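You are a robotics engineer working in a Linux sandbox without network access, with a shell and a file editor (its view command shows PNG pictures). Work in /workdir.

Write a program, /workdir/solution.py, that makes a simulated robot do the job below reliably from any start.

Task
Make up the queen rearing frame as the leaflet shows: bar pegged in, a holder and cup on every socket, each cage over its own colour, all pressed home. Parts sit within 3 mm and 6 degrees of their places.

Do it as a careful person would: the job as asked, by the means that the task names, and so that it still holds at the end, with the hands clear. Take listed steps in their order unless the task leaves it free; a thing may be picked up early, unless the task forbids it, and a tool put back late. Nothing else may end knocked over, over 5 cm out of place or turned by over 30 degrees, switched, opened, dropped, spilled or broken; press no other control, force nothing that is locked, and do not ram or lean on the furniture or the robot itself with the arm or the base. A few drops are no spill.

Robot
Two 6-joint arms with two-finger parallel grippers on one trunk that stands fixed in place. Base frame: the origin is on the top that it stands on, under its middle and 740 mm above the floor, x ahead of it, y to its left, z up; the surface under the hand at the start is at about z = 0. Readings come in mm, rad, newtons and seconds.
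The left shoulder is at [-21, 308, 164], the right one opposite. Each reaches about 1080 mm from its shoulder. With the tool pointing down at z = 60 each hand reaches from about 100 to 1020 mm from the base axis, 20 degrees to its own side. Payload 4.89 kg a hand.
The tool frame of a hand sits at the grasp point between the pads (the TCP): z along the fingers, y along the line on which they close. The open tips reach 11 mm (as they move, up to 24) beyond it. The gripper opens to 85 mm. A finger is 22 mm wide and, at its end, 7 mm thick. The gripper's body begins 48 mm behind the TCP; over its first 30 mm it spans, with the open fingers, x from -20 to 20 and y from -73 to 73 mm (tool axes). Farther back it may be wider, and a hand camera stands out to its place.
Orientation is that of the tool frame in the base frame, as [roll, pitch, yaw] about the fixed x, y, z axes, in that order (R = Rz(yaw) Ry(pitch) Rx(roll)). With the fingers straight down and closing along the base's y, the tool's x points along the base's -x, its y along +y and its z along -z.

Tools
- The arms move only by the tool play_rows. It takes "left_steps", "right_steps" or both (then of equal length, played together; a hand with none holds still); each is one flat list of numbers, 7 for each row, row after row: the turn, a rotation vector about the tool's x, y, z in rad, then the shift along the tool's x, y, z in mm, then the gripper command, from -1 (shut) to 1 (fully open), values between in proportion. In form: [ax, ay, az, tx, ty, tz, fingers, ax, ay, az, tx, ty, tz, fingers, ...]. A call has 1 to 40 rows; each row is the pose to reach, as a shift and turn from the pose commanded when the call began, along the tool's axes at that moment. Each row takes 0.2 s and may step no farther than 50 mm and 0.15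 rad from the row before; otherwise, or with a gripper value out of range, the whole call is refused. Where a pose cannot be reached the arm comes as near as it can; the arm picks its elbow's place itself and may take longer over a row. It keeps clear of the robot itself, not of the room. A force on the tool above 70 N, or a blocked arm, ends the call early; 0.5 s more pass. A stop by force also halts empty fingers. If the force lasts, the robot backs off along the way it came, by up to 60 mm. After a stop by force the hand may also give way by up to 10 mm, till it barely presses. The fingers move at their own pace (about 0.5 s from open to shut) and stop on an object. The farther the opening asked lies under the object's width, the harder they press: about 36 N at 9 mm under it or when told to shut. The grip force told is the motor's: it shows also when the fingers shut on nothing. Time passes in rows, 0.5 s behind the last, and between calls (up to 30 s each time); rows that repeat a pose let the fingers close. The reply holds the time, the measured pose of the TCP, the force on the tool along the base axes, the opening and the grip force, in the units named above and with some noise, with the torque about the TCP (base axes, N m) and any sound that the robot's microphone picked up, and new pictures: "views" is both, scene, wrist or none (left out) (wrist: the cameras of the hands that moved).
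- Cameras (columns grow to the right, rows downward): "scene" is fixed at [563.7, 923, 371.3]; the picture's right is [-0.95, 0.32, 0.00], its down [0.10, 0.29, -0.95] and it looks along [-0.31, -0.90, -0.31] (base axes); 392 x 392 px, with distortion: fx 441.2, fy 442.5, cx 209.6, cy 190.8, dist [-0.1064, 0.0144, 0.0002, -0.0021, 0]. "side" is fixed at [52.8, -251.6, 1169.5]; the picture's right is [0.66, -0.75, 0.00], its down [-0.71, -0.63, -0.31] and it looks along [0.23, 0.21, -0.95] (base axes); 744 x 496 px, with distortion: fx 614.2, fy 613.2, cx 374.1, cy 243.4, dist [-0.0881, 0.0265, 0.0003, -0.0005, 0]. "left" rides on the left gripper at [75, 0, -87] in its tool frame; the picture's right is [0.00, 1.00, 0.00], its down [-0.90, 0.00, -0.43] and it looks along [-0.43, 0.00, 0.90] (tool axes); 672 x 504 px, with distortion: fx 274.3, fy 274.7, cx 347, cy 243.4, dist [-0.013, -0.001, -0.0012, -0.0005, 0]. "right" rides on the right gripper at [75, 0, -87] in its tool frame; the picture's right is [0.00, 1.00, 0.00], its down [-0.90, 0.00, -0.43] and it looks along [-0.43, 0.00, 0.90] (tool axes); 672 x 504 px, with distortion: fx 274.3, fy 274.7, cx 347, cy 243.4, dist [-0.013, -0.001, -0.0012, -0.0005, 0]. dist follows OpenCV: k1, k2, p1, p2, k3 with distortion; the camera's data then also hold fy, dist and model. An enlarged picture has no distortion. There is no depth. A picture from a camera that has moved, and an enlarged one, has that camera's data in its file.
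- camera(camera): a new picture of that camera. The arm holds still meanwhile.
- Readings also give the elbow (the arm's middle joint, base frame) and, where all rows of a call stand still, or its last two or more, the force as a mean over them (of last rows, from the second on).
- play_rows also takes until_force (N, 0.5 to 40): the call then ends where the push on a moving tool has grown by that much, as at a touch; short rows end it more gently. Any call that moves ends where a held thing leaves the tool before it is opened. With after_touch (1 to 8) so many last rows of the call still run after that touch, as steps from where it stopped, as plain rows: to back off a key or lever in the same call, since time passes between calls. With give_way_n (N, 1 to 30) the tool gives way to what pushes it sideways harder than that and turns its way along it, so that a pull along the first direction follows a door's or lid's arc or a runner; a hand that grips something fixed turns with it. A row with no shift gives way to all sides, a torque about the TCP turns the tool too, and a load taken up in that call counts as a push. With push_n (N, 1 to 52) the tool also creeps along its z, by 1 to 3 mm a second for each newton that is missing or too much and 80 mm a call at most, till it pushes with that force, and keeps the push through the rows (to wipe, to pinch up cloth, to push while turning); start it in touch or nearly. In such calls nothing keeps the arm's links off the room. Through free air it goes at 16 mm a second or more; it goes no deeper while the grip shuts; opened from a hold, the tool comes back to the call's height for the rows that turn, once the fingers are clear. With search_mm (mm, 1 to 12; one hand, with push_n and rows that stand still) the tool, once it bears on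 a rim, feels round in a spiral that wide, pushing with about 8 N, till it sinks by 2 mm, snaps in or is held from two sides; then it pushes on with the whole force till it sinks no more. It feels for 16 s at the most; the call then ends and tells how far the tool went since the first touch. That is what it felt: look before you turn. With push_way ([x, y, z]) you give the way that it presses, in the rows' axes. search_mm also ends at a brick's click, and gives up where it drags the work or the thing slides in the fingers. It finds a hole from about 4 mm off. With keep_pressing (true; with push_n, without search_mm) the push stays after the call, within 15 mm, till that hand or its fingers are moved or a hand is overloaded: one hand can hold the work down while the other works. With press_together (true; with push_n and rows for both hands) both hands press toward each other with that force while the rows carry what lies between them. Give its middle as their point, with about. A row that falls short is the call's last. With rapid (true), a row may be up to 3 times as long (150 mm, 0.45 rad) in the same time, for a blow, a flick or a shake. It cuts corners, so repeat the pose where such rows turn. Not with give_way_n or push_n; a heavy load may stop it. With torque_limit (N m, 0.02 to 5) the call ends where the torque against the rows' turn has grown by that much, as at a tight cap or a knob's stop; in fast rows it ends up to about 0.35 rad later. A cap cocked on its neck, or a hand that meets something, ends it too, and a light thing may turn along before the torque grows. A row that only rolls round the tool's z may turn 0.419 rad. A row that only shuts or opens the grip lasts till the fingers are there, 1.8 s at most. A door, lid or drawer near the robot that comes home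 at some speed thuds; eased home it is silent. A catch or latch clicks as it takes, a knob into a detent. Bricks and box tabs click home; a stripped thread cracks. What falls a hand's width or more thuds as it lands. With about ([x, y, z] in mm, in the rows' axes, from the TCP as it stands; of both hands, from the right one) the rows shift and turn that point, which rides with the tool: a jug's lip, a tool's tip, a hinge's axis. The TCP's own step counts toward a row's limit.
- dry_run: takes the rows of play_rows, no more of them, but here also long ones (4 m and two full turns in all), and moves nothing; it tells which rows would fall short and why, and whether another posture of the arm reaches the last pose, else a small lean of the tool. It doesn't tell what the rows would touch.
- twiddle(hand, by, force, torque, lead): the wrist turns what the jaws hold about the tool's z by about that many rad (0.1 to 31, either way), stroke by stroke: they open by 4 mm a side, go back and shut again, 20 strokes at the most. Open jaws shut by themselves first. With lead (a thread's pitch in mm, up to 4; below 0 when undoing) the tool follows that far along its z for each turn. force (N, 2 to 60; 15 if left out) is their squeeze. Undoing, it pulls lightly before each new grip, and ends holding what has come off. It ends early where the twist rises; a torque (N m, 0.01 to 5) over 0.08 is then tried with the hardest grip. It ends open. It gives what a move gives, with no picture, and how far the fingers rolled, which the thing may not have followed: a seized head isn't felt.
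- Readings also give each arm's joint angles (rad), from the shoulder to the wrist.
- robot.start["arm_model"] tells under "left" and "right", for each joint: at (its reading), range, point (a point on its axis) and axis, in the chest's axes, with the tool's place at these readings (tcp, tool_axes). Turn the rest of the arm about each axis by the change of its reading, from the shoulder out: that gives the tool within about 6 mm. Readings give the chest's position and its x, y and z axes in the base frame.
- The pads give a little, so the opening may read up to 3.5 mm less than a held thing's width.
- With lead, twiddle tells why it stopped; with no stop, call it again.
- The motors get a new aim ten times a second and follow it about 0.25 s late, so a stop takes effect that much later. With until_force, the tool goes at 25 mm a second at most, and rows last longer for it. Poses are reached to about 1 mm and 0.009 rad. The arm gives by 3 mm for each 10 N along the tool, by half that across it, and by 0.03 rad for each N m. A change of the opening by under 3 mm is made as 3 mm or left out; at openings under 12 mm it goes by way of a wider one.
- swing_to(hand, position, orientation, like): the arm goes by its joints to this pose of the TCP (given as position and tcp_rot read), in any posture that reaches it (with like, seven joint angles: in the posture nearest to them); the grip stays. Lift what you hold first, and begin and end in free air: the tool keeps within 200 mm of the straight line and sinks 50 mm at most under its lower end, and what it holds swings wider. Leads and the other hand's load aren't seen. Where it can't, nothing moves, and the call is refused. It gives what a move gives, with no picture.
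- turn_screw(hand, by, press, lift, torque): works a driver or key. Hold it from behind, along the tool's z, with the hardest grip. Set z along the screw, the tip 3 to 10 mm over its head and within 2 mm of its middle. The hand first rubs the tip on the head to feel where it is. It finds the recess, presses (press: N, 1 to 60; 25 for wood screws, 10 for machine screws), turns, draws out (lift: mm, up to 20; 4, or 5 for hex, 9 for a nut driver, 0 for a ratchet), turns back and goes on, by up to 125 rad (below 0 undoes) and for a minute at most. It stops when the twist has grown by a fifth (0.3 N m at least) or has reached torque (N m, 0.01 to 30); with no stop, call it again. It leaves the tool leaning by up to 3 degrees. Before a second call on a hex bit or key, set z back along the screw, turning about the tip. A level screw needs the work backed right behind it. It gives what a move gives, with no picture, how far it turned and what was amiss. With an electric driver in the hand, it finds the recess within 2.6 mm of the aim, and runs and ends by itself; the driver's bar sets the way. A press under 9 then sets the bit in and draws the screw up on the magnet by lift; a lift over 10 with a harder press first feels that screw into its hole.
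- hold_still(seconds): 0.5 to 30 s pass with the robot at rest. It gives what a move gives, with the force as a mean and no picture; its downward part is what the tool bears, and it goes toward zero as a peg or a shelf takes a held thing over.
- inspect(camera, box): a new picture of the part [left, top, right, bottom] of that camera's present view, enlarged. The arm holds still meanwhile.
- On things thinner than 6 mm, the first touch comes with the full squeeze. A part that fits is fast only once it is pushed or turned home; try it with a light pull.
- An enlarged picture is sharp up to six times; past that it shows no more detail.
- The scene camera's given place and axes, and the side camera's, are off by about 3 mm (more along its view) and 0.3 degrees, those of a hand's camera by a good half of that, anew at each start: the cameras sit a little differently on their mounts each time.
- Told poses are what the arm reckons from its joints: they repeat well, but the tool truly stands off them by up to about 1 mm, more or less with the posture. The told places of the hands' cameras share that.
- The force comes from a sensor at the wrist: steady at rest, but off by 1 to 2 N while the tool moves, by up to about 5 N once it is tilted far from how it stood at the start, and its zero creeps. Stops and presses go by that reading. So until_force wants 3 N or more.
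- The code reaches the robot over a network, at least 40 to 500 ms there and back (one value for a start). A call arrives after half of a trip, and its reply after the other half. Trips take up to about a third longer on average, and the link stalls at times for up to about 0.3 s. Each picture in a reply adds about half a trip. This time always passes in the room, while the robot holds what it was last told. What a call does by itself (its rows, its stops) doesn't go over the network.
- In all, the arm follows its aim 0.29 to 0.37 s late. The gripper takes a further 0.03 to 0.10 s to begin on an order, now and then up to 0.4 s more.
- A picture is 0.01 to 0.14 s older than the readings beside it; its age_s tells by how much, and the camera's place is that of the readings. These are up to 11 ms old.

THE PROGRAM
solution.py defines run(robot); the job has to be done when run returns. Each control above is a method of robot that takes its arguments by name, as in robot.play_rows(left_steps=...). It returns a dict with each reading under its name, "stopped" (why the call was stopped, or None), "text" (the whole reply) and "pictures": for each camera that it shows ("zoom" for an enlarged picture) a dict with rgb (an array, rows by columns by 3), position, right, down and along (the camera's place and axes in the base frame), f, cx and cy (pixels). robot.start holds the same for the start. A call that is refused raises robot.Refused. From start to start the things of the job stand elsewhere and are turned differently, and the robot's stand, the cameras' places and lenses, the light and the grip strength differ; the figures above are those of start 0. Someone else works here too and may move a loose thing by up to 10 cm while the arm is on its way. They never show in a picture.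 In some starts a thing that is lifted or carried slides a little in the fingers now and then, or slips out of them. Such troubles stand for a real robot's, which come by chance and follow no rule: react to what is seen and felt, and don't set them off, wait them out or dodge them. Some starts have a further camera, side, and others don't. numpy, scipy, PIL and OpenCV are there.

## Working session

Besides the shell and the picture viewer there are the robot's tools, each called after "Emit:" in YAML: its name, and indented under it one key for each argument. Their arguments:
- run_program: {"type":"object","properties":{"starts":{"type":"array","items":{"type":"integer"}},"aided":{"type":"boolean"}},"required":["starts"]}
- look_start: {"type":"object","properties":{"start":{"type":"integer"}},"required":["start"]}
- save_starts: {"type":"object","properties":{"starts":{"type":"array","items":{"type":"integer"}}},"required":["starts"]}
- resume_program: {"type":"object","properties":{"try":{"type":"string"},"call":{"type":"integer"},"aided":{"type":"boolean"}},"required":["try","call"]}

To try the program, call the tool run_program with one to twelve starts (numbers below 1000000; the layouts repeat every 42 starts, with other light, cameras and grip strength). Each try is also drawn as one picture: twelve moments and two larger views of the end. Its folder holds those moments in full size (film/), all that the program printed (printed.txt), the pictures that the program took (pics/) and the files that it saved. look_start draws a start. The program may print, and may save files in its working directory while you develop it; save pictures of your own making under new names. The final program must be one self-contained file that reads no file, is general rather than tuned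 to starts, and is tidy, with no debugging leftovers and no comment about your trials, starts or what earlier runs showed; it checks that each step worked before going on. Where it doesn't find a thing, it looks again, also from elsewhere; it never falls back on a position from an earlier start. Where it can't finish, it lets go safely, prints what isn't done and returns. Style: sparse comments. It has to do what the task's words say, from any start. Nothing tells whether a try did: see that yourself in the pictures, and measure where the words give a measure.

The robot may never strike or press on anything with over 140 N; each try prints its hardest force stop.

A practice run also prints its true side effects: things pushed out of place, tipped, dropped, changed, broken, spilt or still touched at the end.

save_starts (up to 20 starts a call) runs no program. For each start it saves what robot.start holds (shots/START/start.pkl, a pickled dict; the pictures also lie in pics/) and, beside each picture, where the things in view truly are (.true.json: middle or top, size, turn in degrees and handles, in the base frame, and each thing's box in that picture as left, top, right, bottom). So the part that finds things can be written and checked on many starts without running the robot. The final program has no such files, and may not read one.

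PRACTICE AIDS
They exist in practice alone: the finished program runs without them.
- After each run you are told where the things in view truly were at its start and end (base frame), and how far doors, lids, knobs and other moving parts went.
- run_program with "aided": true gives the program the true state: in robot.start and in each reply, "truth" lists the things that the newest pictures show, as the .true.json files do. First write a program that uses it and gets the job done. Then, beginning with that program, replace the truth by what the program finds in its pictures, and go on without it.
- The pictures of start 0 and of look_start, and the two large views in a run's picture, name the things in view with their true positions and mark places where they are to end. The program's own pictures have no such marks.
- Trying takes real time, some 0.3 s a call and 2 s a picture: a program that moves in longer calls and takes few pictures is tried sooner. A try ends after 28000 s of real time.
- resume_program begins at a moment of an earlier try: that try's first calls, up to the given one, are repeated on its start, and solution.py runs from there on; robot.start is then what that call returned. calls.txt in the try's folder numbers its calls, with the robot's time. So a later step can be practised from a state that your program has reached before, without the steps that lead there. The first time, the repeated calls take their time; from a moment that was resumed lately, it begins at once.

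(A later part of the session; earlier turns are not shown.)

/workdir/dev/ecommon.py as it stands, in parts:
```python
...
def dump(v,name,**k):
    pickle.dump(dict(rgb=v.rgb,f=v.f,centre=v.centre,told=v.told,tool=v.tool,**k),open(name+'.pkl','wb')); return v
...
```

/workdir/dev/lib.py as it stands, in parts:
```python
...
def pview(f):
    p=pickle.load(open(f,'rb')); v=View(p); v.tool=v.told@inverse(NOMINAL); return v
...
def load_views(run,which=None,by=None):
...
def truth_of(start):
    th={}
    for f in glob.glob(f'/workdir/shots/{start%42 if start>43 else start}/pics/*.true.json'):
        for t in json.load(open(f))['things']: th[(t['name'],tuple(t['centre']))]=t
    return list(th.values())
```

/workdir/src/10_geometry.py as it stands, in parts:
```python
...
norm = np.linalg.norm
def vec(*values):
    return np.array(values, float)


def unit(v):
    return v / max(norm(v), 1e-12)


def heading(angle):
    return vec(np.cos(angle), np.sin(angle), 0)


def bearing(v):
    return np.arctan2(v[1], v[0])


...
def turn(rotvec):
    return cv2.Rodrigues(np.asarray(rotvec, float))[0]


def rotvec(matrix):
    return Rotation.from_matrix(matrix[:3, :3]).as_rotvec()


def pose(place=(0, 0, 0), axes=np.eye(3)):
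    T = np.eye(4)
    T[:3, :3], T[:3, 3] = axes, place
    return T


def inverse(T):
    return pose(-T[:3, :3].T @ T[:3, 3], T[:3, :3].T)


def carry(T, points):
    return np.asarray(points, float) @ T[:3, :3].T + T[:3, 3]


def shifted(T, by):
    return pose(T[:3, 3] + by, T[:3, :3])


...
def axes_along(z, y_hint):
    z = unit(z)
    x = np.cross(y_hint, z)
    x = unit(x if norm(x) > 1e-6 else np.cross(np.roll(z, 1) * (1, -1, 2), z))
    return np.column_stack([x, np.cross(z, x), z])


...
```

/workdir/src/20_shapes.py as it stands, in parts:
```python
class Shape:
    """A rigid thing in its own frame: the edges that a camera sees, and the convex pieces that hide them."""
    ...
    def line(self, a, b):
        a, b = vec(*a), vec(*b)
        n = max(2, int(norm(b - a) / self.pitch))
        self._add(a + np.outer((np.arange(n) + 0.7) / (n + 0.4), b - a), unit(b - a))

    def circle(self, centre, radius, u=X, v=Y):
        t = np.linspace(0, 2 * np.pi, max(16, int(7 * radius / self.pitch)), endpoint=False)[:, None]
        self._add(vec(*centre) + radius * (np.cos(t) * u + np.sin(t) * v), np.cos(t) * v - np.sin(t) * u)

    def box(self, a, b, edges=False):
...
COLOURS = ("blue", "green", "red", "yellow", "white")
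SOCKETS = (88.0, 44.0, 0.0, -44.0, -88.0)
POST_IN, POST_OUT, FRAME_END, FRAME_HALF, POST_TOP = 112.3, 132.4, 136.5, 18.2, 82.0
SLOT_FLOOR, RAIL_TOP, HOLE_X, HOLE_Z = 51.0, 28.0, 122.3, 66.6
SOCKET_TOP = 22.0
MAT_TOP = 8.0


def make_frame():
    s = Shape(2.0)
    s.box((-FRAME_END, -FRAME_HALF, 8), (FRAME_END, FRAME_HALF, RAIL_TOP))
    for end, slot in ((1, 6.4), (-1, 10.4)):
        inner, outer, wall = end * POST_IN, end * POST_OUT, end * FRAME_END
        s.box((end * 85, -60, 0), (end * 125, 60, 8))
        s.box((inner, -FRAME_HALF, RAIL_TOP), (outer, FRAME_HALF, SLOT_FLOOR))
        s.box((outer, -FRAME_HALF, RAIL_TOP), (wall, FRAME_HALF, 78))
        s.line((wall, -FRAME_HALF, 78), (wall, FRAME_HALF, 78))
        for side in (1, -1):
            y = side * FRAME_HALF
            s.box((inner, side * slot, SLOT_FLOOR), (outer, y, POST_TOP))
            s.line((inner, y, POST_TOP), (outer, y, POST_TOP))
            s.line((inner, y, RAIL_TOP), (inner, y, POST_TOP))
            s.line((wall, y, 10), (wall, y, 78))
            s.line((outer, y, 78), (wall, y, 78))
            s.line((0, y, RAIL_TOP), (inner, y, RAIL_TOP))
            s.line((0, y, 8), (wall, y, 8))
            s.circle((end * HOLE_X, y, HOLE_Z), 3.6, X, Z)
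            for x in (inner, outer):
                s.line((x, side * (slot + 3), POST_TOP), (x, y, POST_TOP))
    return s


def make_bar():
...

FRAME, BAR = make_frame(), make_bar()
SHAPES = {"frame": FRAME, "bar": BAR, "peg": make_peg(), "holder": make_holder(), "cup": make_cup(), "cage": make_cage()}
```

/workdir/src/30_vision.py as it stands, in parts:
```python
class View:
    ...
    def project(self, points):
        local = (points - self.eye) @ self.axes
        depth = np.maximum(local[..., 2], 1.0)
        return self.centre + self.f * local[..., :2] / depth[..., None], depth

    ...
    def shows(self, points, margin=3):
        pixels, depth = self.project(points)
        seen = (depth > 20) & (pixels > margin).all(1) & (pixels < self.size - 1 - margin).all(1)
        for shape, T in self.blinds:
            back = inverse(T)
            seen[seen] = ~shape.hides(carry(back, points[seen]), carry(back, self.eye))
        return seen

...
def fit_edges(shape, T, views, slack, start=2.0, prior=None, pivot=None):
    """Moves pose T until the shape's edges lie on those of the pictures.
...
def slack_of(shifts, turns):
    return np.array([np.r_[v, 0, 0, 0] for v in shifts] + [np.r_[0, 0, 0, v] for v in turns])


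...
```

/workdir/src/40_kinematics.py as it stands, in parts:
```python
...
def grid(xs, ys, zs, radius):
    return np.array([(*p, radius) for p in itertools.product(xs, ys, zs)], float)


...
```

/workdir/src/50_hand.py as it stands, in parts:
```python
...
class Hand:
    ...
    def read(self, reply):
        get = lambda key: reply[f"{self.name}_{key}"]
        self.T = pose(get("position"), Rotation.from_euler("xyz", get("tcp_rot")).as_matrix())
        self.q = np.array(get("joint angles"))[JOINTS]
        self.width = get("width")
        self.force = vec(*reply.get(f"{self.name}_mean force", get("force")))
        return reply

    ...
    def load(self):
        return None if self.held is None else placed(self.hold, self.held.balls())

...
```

View /workdir/tmp/a.png

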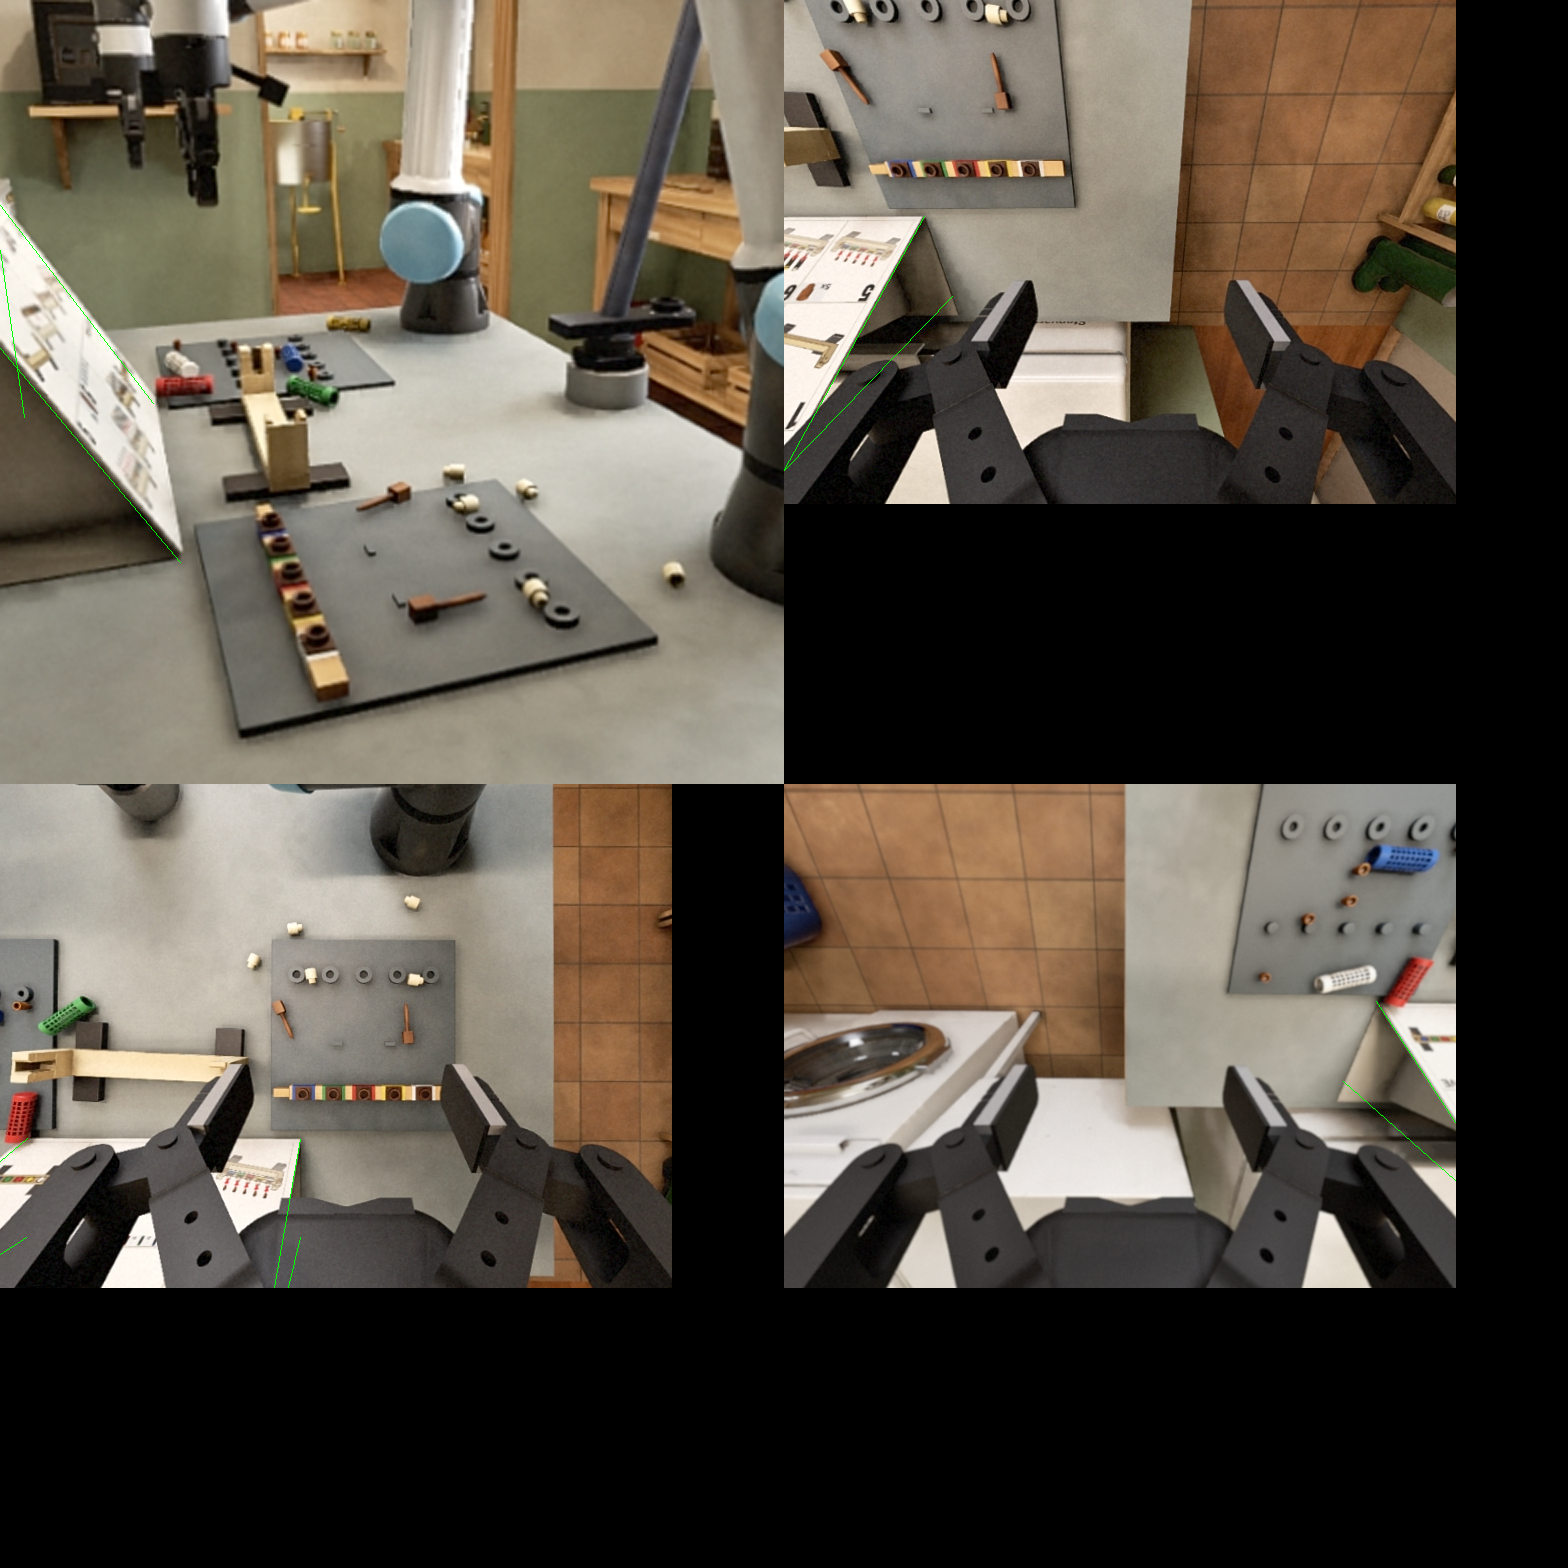

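```bash
cd /workdir && python - <<'EOF'
s=open('src/20_shapes.py').read()
s=s.replace("SLOT_FLOOR, RAIL_TOP, HOLE_X, HOLE_Z = 51.0, 28.0, 122.3, 66.6","SLOT_FLOOR, RAIL_TOP, HOLE_X, HOLE_Z = 50.0, 28.0, 122.3, 66.2")
s=s.replace("MAT_TOP = 8.0\n",'''
# The bench is the table with its two mats and the leaflet. Its origin lies midway between the mats.
TABLE = (-426, -600), (365, 600)
MATS, MAT_HALF, MAT_TOP = (305, -305), (145, 140), 8.0
FIXTURES = [(x, y + step, radius, top) for step in range(-100, 101, 50)
            for x, y, radius, top in ((-90, 305, 12.5, 14), (-60, -305, 12, 14), (50, -305, 7.2, 18))]
LEAFLET = pose((160, 0, 2), turn(-np.pi / 3 * Y))
''')
s=s.replace("def make_frame():",'''def make_bench():
    s = Shape(5.0)
    for y in MATS:
        corners = [(u * MAT_HALF[0], y + v * MAT_HALF[1], MAT_TOP) for u, v in ((1, 1), (1, -1), (-1, -1), (-1, 1))]
        s.box(corners[2], (*corners[0][:2], 0))
        for a, b in zip(corners, np.roll(corners, 1, 0)):
            s.line(a, b)
    for x, y, radius, top in FIXTURES:
        s.circle((x, y, top), radius)
    return s


def make_leaflet():
    s = Shape(5.0)
    s.box((-2, -212, -8), (308, 212, 1))
    return s


def make_frame():''')
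s=s.replace("FRAME, BAR = make_frame(), make_bar()","BENCH, BOARD, FRAME, BAR = make_bench(), make_leaflet(), make_frame(), make_bar()")
open('src/20_shapes.py','w').write(s)
EOF
cat > src/35_chart.py <<'EOF'
class Chart:
    """A level grid over the table, seen from above; rows run along x and columns along y."""

    def __init__(self, low, high, cell):
        self.low, self.cell = vec(*low), cell
        self.shape = tuple(((vec(*high) - self.low) / cell).astype(int) + 1)

    def place(self, index, z=0.0):
        return vec(*(self.low + self.cell * vec(*index)), z)

    def points(self, z):
        return np.dstack([self.low + self.cell * np.indices(self.shape).transpose(1, 2, 0), np.full(self.shape, z)])

    def warp(self, view, image, z):
        lens = np.array([[view.f, 0, view.centre[0]], [0, view.f, view.centre[1]], [0, 0, 1]])
        H = lens @ view.axes.T @ np.column_stack([self.cell * Y, self.cell * X, vec(*self.low, z) - view.eye])
        blur = 0.4 * self.cell * view.f / max(view.eye[2] - z, 50)
        image = cv2.GaussianBlur(image, (0, 0), blur) if blur > 0.6 else image
        warped = cv2.warpPerspective(image, H, self.shape[::-1], flags=cv2.INTER_LINEAR | cv2.WARP_INVERSE_MAP)
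        warped[(self.points(z) - view.eye) @ view.axes[:, 2] < 20] = 0
        return warped

    def merge(self, views, images, masks, z):
        """One layer from many pictures, each counting most where it looks straight down."""
        total, weights = 0, 1e-9
        for view, image, mask in zip(views, images, masks):
            steep = (view.eye[2] - z) / norm(self.points(z) - view.eye, axis=2)
            weight = (steep ** 14 * (view.f / view.eye[2]) ** 2 * (self.warp(view, mask.astype("f4"), z) > 0.98))[..., None]
            total, weights = total + weight * np.atleast_3d(self.warp(view, image, z)), weights + weight
        return (total / weights).astype("f4")

    def match(self, layers, marks, yaws, count=1):
        """The level poses at which marks (layer, weight, x, y) gather the highest score."""
        pad = int(max(np.hypot(x, y) for _, _, x, y in marks) / self.cell) + 1
        padded = {k: np.pad(cv2.GaussianBlur(layers[k], (0, 0), 1.0), pad) for k in {mark[0] for mark in marks}}
        found = []
        for yaw in yaws:
            R, score = turn(yaw * Z), np.zeros(self.shape, "f4")
            for layer, weight, x, y in marks:
                i, j = pad + np.rint(R[:2, :2] @ (x, y) / self.cell).astype(int)
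                score += weight * padded[layer][i:i + self.shape[0], j:j + self.shape[1]]
            found.append((score.max(), pose(self.place(np.unravel_index(score.argmax(), self.shape)), R)))
        return [T for _, T in sorted(found, key=lambda f: -f[0])[:count]]


def outline(view, hulls, grow=0):
    """The pixels that these convex bodies cover."""
    mask = np.zeros(view.rgb.shape[:2], "u1")
    for hull in hulls:
        depth = (hull - view.eye) @ view.axes[:, 2] - 5
        front, back = depth > 0, depth <= 0
        share = (depth[front, None] / (depth[front, None] - depth[back]))[..., None]
        cut = hull[front, None] + share * (hull[back] - hull[front, None])
        pixels = view.project(np.vstack([hull[front], cut.reshape(-1, 3)]))[0]
        if len(pixels) > 2:
            cv2.fillConvexPoly(mask, cv2.convexHull((pixels * 8).astype("i4")), 1, shift=3)
    return cv2.dilate(mask, np.ones((2 * grow + 1,) * 2)) > 0


def hulls_of(shape, T):
    return [carry(T, hull) for hull in shape.hulls]


def find_bench(views):
    chart = Chart((-100, -800), (850, 800), 4.0)
    contrast = []
    for view in views:
        shade = np.log(view.rgb.mean(2, dtype="f4") + 8)
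        contrast.append((shade - cv2.GaussianBlur(shade, (0, 0), 20 * view.f / view.eye[2])).clip(-0.15, 0.15))
    clear = [~outline(v, [h for blind in v.blinds for h in hulls_of(*blind)], 8) for v in views]
    layer = chart.merge(views, contrast, clear, MAT_TOP)[..., 0]
    marks = [(0, -sign, 160 - 8 * sign, y) for y in range(-200, 201, 40) for sign in (1, -1)]
    for y, sign, side, step in itertools.product(MATS, (1, -1), (1, -1), range(-120, 121, 30)):
        marks += [(0, sign, side * (MAT_HALF[0] + 7 * sign), y + step), (0, sign, step, y + side * (MAT_HALF[1] + 7 * sign))]
    T = chart.match([layer], marks, np.arange(-0.3, 0.31, 0.02))[0]
    return fit_edges(BENCH, T, views, slack_of([10 * X, 10 * Y], [0.02 * Z]), 6.0)
EOF
cat > tmp/t1.py <<'EOF'
import sys,time; sys.path.insert(0,'dev')
from lib import *
out={}
for s in (0,2,8,10,12,15,25,31,37,38):
    vs=load_views(f'runs/018_start{s}'); t=time.time()
    T,q=find_bench(vs[::2]); r=[]
    for half in (vs[:12],vs[12:]):
        T2,q2=fit_edges(BENCH,T,half,slack_of(np.eye(3)*5,np.eye(3)*0.02),2.0); r+=[T2[:3,3]-T[:3,3],round(q2,2)]
    print(s,T[:3,3],np.degrees(rotvec(T))[2].round(2),round(q,2),round(time.time()-t,1),*r); out[s]=T
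pickle.dump(out,open('tmp/bench.pkl','wb'))
EOF
python tmp/t1.py
```

```text
0 [380.4  34.2   0. ] -0.05 0.39 0.8 [0.17 0.06 0.78] 0.46 [ 0.45 -1.51 -2.99] 0.47
2 [381.17 127.29   0.  ] -0.18 0.51 0.8 [ 1.11 -0.88 -1.08] 0.6 [-0.93  0.6   0.02] 0.63
8 [331.8   33.67   0.  ] -0.19 0.42 0.8 [0.8  0.41 0.43] 0.48 [-0.97 -1.87  1.33] 0.44
10 [380.82 129.92   0.  ] -0.1 0.53 0.8 [ 1.46 -1.14 -0.78] 0.63 [-0.71 -0.06  0.42] 0.57
12 [380.57 131.53   0.  ] -0.05 0.56 0.8 [ 0.39 -0.4  -1.84] 0.52 [-0.09 -0.07  0.09] 0.67
15 [379.11 -70.     0.  ] -0.04 0.55 0.8 [ 1.15 -0.06 -2.02] 0.56 [-0.38 -0.22 -0.66] 0.62
25 [ 327.74 -121.16    0.  ] 0.18 0.49 0.7 [-1.86 -1.11 -0.14] 0.49 [ 0.4   0.58 -0.83] 0.54
31 [380.52  30.01   0.  ] 0.12 0.53 0.8 [-0.64 -0.54  1.04] 0.56 [ 1.1   0.15 -0.5 ] 0.6
37 [382.44 128.81   0.  ] -0.29 0.56 0.8 [-0.16  0.03  0.05] 0.56 [-0.59  0.07  2.11] 0.65
38 [380.51 130.08   0.  ] -0.21 0.53 0.8 [ 0.7  -0.06 -2.44] 0.64 [-1.6   0.01 -1.5 ] 0.6
```

```bash
cd /workdir && python - <<'EOF'
s=open('src/20_shapes.py').read()
s=s.replace('''        corners = [(u * MAT_HALF[0], y + v * MAT_HALF[1], MAT_TOP) for u, v in ((1, 1), (1, -1), (-1, -1), (-1, 1))]
        s.box(corners[2], (*corners[0][:2], 0))
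        for a, b in zip(corners, np.roll(corners, 1, 0)):
            s.line(a, b)
''','''        s.box((-MAT_HALF[0], y - MAT_HALF[1], 0), (MAT_HALF[0], y + MAT_HALF[1], MAT_TOP), edges=True)
''').replace("        s.circle((x, y, top), radius)\n","        s.circle((x, y, top), radius, pitch=1.5)\n").replace('''u=X, v=Y):
        t = np.linspace(0, 2 * np.pi, max(16, int(7 * radius / self.pitch)), endpoint=False)[:, None]''','''u=X, v=Y, pitch=None):
        t = np.linspace(0, 2 * np.pi, max(16, int(7 * radius / (pitch or self.pitch))), endpoint=False)[:, None]''')
open('src/20_shapes.py','w').write(s)
s=open('src/35_chart.py').read()
s=s.replace('''    T = chart.match([layer], marks, np.arange(-0.3, 0.31, 0.02))[0]
    return fit_edges(BENCH, T, views, slack_of([10 * X, 10 * Y], [0.02 * Z]), 6.0)''','''    T = chart.match([layer], marks, np.arange(-0.3, 0.31, 0.02))[0]
    slack = slack_of([10 * X, 10 * Y], [0.02 * Z])
    return best_of(fit_edges(BENCH, shifted(T, by), views, slack, 5.0) for by in (4 * X, -4 * X, 4 * Y, -4 * Y))''')
s=s.replace("def find_bench","def best_of(fits):\n    return max(fits, key=lambda fit: fit[1])\n\n\ndef find_bench")
open('src/35_chart.py','w').write(s)
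EOF
python tmp/t1.py | cut -c1-60
cat > tmp/t2.py <<'EOF'
import sys,time; sys.path.insert(0,'dev')
from lib import *
B=pickle.load(open('tmp/bench.pkl','rb')); S={}
for s in B:
    vs=load_views(f'runs/018_start{s}'); T=B[s]; tr=truth_of(s)
    for v in vs[1::2]:
        g=np.array([(x,y,0) for x in range(-400,360,15) for y in range(-580,581,15) if not(x>140 and abs(y)<260)],float)
        mat=(abs(g[:,0])<145)&(abs(abs(g[:,1])-305)<140); P=carry(T,g); ok=v.shows(P)
        if ok.sum()<50: continue
        px=v.project(P[ok])[0].astype(int); c=v.rgb[px[:,1],px[:,0]].astype(float)+1; m=mat[ok]
        if m.sum()>30 and (~m).sum()>30: S.setdefault('mat/table',[]).append(np.median(c[m],0)/np.median(c[~m],0))
        ref=np.median(c/np.where(m,0.66,1)[:,None],0); S.setdefault('ref',[]).append(ref/100)
        S.setdefault('table',[]).extend((c/ref)[~m][::10]); S.setdefault('mat',[]).extend((c/ref)[m][::10])
        def add(k,P):
            P=np.atleast_2d(P); P=P[v.shows(P)&((v.eye[2]-P[:,2])/norm(P-v.eye,axis=1)>0.85)]
            if len(P): px=np.rint(v.project(P)[0]).astype(int); S.setdefault(k,[]).extend((v.rgb[px[:,1],px[:,0]]+1.)/ref)
        for t in tr:
            c=vec(*t['centre']); R=pose(c,turn(np.radians(t['yaw'])*Z))
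            if t['name']=='rearing frame': add('frame',carry(R,[(x,y,-13) for x in range(-80,81,20) for y in(-8,8)])); add('foot',carry(R,[(x,y,-33) for x in(-100,100) for y in(-50,50)]))
            if t['name']=='cell bar' and t['tilt']<3:
                add('barwood',carry(R,[(x,0,1) for x in(-120,-66,-22,22,66)]))
                for k,x in zip(COLOURS,SOCKETS): add('b_'+k,carry(R,[(x+d,0,1) for d in(-14.5,14.5)]))
                add('plate',carry(R,[(x+d,0,4) for x in SOCKETS for d in(-10,10)]))
            if t['name']=='cup holder': add('holder',c+grid((-2,2),(-2,2),(7,),0)[:,:3])
            if t['name']=='cell cup': add('cup',c+[5.3*heading(a)+8*Z for a in range(6)])
            if t['name']=='locking peg': add('peg',c+2*Z)
            if t['name']=='queen cage': add('cage',c+grid((-6,-3,0,3,6),(-6,-3,0,3,6),(10,),0)[:,:3])
def feat(c):
    c=np.array(c,'f4'); h=cv2.cvtColor(c[None],cv2.COLOR_RGB2HSV)[0]; h[:,0]=(h[:,0]+60)%360-60; return h
for k,c in S.items():
    h=feat(c); print(f'{k:10s}',len(h),*[np.percentile(h[:,i],[3,20,50,80,97]) for i in range(3)])
h=feat(S['cage']); 
for lo,hi in((-60,15),(15,75),(75,170),(170,300)):
    m=(h[:,0]>lo)&(h[:,0]<hi)&(h[:,1]>0.4)&(h[:,2]>0.4); print('cage',m.sum(),*[np.percentile(h[m,i],[3,20,50,80,97]) for i in range(3)])
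m=(h[:,1]<0.3)&(h[:,2]>1); print('white',m.sum(),*[np.percentile(h[m,i],[3,20,50,80,97]) for i in range(3)])
print(np.percentile(S['mat/table'],[3,50,97],axis=0),np.percentile(S['ref'],[0,3,50,97,100],axis=0))
EOF
python tmp/t2.py
```

```text
0 [380.14  30.15   0.  ] -0.04 0.54 2.2 [ 0.18 -0.64 -0.33] 
2 [381.63 125.5    0.  ] -0.16 0.52 2.1 [ 0.9   1.02 -0.37] 
8 [331.54  30.44   0.  ] -0.12 0.51 2.0 [ 0.49 -1.68 -2.01] 
10 [381.11 129.04   0.  ] -0.14 0.53 2.1 [ 1.48 -0.19 -0.2 ]
12 [381.09 131.49   0.  ] 0.04 0.52 2.1 [ 0.01 -0.65 -0.82] 
15 [379.22 -73.3    0.  ] -0.04 0.58 2.1 [0.68 0.26 1.16] 0.
25 [ 328.62 -122.3     0.  ] 0.13 0.48 1.8 [-0.78 -0.3  -0.0
31 [379.63  28.84   0.  ] 0.03 0.51 2.1 [-0.22  0.59  1.02] 
37 [381.03 128.73   0.  ] -0.13 0.54 2.0 [0.09 0.32 0.13] 0.
38 [380.44 129.44   0.  ] -0.2 0.55 2.0 [ 0.81  0.9  -1.89] 
mat/table  114 [-29.74  60.24 215.45 229.44 260.06] [0.01 0.03 0.05 0.1  0.15] [0.51 0.63 0.75 0.9  1.09]
ref        120 [18.39 31.69 37.03 48.   79.06] [0.03 0.07 0.13 0.2  0.26] [0.92 1.17 1.4  1.65 1.95]
table      7393 [-15.3   32.46  89.11 218.89 258.41] [0.01 0.02 0.05 0.12 0.4 ] [0.12 0.75 1.   1.17 1.55]
mat        2687 [-23.43  40.37 214.57 230.95 274.04] [0.01 0.03 0.06 0.1  0.69] [0.31 0.57 0.74 0.91 1.23]
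frame      682 [ 35.29  38.17  41.02  48.01 105.18] [0.09 0.15 0.21 0.29 0.38] [1.37 1.48 1.64 1.98 2.34]
foot       123 [ 0.32 10.46 16.15 20.75 28.98] [0.1  0.15 0.18 0.22 0.27] [0.32 0.4  0.51 0.64 0.79]
barwood    80 [28.35 33.84 37.18 40.3  46.32] [0.29 0.37 0.43 0.51 0.6 ] [1.41 1.53 1.68 1.89 2.01]
b_blue     36 [-25.7  224.56 228.39 235.07 251.34] [0.14 0.33 0.55 0.62 0.71] [0.47 0.79 1.01 1.29 1.56]
b_green    36 [ 31.78  51.89 102.7  114.56 124.56] [0.34 0.44 0.5  0.57 0.83] [0.44 0.6  0.9  1.19 1.62]
plate      167 [ -9.91  12.81  18.27  23.68 226.63] [0.26 0.48 0.6  0.75 0.96] [0.2  0.39 0.61 0.8  1.46]
peg        72 [10.4  18.09 19.38 21.11 30.8 ] [0.09 0.4  0.58 0.65 0.77] [0.47 0.67 0.87 1.06 1.24]
holder     267 [ 32.58  39.13  44.97 116.27 208.21] [0.02 0.05 0.11 0.22 0.4 ] [0.97 1.46 1.62 1.85 2.16]
b_red      33 [ 2.34  3.55  6.55 13.59 26.99] [0.51 0.7  0.77 0.85 0.96] [0.6  0.89 1.26 1.5  1.85]
b_yellow   32 [30.79 40.2  46.58 50.36 56.5 ] [0.46 0.56 0.63 0.72 0.98] [0.49 1.32 1.55 1.78 1.97]
b_white    31 [-24.85  17.59  25.69 211.22 280.13] [0.02 0.03 0.08 0.26 0.78] [0.41 1.31 1.59 1.72 2.06]
cup        928 [ 2.45 20.01 23.46 27.74 42.31] [0.06 0.29 0.51 0.77 0.98] [0.28 0.6  0.94 1.31 1.8 ]
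cage       1890 [ -1.53   1.84  30.59  52.45 239.63] [0.02 0.11 0.63 0.89 0.99] [0.26 0.71 1.24 1.67 2.13]
cage 666 [-1.57 -0.01  2.09  3.49  5.93] [0.5  0.63 0.76 0.94 0.99] [0.44 0.76 1.15 1.45 1.91]
cage 505 [34.36 43.05 47.04 51.37 60.37] [0.44 0.55 0.7  0.97 0.99] [0.44 0.86 1.35 1.74 2.21]
cage 2 [75.16 75.38 75.77 76.16 76.38] [0.43 0.43 0.43 0.44 0.44] [1.37 1.37 1.37 1.37 1.38]Traceback (most recent call last):
  File "/workdir/tmp/t2.py", line 34, in <module>
    m=(h[:,0]>lo)&(h[:,0]<hi)&(h[:,1]>0.4)&(h[:,2]>0.4); print('cage',m.sum(),*[np.percentile(h[m,i],[3,20,50,80,97]) for i in range(3)])
                                                                                ~~~~~~~~~~~~~^^^^^^^^^^^^^^^^^^^^^^^^
    return _quantile_unchecked(
        a, q, axis, out, overwrite_input, method, keepdims, weights)
    return _ureduce(a,
                    func=_quantile_ureduce_func,
    ...<5 lines>...
                    overwrite_input=overwrite_input,
                    method=method)
    r = func(a, **kwargs)
    result = _quantile(arr,
                       quantiles=q,
    ...<2 lines>...
                       out=out,
                       weights=wgt)
    slices_having_nans = np.isnan(arr[-1, ...])
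                                  ~~~^^^^^^^^^
IndexError: index -1 is out of bounds for axis 0 with size 0
```

```bash
cd /workdir && cat dev/rect.py | head -30; cat > tmp/t3.py <<'EOF'
import sys; sys.path.insert(0,'dev')
from lib import *
mount=pose((-0.09,0.02,1.73),turn(np.radians([-0.16,0.02,-0.12])))
vs=[pview(f'runs/007_start0/{n}.pkl') for n in('g_top','g_side','g_side2')]
best=[]
for az in np.arange(0,6.28,0.15):
    a=heading(az); T=pose(vec(498,-259,20)-34*a,axes_along(a,Z))
    best.append(fit_edges(SHAPES['cage'],T,vs,slack_of(np.eye(3)*3,np.eye(3)*0.1),3.0,pivot=vec(0,0,34)))
T,q=best_of(best); print(T,q,sorted(round(b[1],2) for b in best)[-8:])
v=vs[0]; up=unit(carry(inverse(T),v.eye)*(1,1,0)); a0=bearing(up)
zs=np.arange(-4,72,0.06); th=np.arange(-1.2,1.2,0.005)
P=np.array([[carry(T,11.7*heading(a0+t)+z*Z) for z in zs[::20]] for t in th[::20]])
P=carry(T,11.6*np.stack([np.cos(a0+th),np.sin(a0+th),0*th],-1)[:,None]+zs[None,:,None]*Z)
im=cv2.remap(v.rgb[:,:,::-1].copy(),v.project(P)[0].astype('f4'),None,cv2.INTER_CUBIC)
for z in range(0,70,2): u=int((z+4)/0.06); cv2.line(im,(u,0),(u,40 if z%10 else 70),(0,0,255),1); cv2.putText(im,str(z),(u+2,35),0,0.4,(0,0,255))
g=im[200:280].mean((0,2)); d=np.gradient(cv2.GaussianBlur(g[None],(0,0),3)[0]); print([(round(zs[i],1),int(np.sign(d[i]))) for i in range(1,len(d)-1) if abs(d[i])>1.5 and abs(d[i])>=abs(d[i-1]) and abs(d[i])>abs(d[i+1])])
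cv2.imwrite('tmp/a.png',im)
EOF
python tmp/t3.py
```

```text
import numpy as np,cv2,pickle
def A(*a): return np.array(a,float)
def rect(f,o,ex,ey,xr,yr,s=10,tick=5,gam=0.7):
    p=pickle.load(open(f,'rb')) if isinstance(f,str) else f
    X,Y=np.meshgrid(np.arange(xr[0],xr[1],1/s),np.arange(yr[1],yr[0],-1/s))
    P=A(*o)+X[...,None]*A(*ex)+Y[...,None]*A(*ey)-p['position']
    z=P@p['along']; u=p['cx']+p['f']*(P@p['right'])/z; v=p['cy']+p['f']*(P@p['down'])/z
    im=cv2.remap(p['rgb'][:,:,::-1].copy(),u.astype('f4'),v.astype('f4'),cv2.INTER_LINEAR)
    im=((im/255.)**gam*255).astype('u1')
    ov=im.copy()
    for x in range(int(np.ceil(xr[0]/tick))*tick,xr[1],tick):
        c=int((x-xr[0])*s); cv2.line(ov,(c,0),(c,im.shape[0]),(255,255,0),1); cv2.putText(im,str(x),(c-8,12),0,0.4,(0,255,0),1);cv2.putText(ov,str(x),(c-8,12),0,0.4,(0,255,0),1)
    for y in range(int(np.ceil(yr[0]/tick))*tick,yr[1],tick):
        c=int((yr[1]-y)*s); cv2.line(ov,(0,c),(im.shape[1],c),(255,255,0),1); cv2.putText(im,str(y),(0,c+4),0,0.4,(0,255,0),1);cv2.putText(ov,str(y),(0,c+4),0,0.4,(0,255,0),1)
    return cv2.addWeighted(im,0.65,ov,0.35,0)
def tile(ims,cols,out):
    h=max(i.shape[0] for i in ims); w=max(i.shape[1] for i in ims)
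    ims=[np.pad(i,((0,h-i.shape[0]),(0,w-i.shape[1]),(0,0))) for i in ims]
    while len(ims)%cols: ims.append(ims[0]*0)
    cv2.imwrite(out,np.vstack([np.hstack(ims[i:i+cols]) for i in range(0,len(ims),cols)]))
[[  -0.97    0.01   -0.25  506.72]
 [  -0.25   -0.03    0.97 -290.22]
 [  -0.      1.      0.03   19.57]
 [   0.      0.      0.      1.  ]] 0.5245113441715239 [np.float64(0.13), np.float64(0.13), np.float64(0.17), np.float64(0.18), np.float64(0.2), np.float64(0.21), np.float64(0.48), np.float64(0.52)]
[(np.float64(0.6), 1), (np.float64(11.7), -1), (np.float64(13.4), -1), (np.float64(17.0), 1), (np.float64(18.6), -1), (np.float64(19.8), -1), (np.float64(22.9), 1), (np.float64(24.5), -1), (np.float64(25.3), -1), (np.float64(28.9), 1), (np.float64(30.5), -1), (np.float64(34.8), 1), (np.float64(36.4), -1), (np.float64(40.8), 1), (np.float64(42.3), -1), (np.float64(45.7), 1), (np.float64(46.6), 1), (np.float64(48.2), -1), (np.float64(51.1), 1), (np.float64(52.6), 1), (np.float64(54.1), -1), (np.float64(57.8), 1), (np.float64(60.0), 1), (np.float64(67.9), -1)]
```

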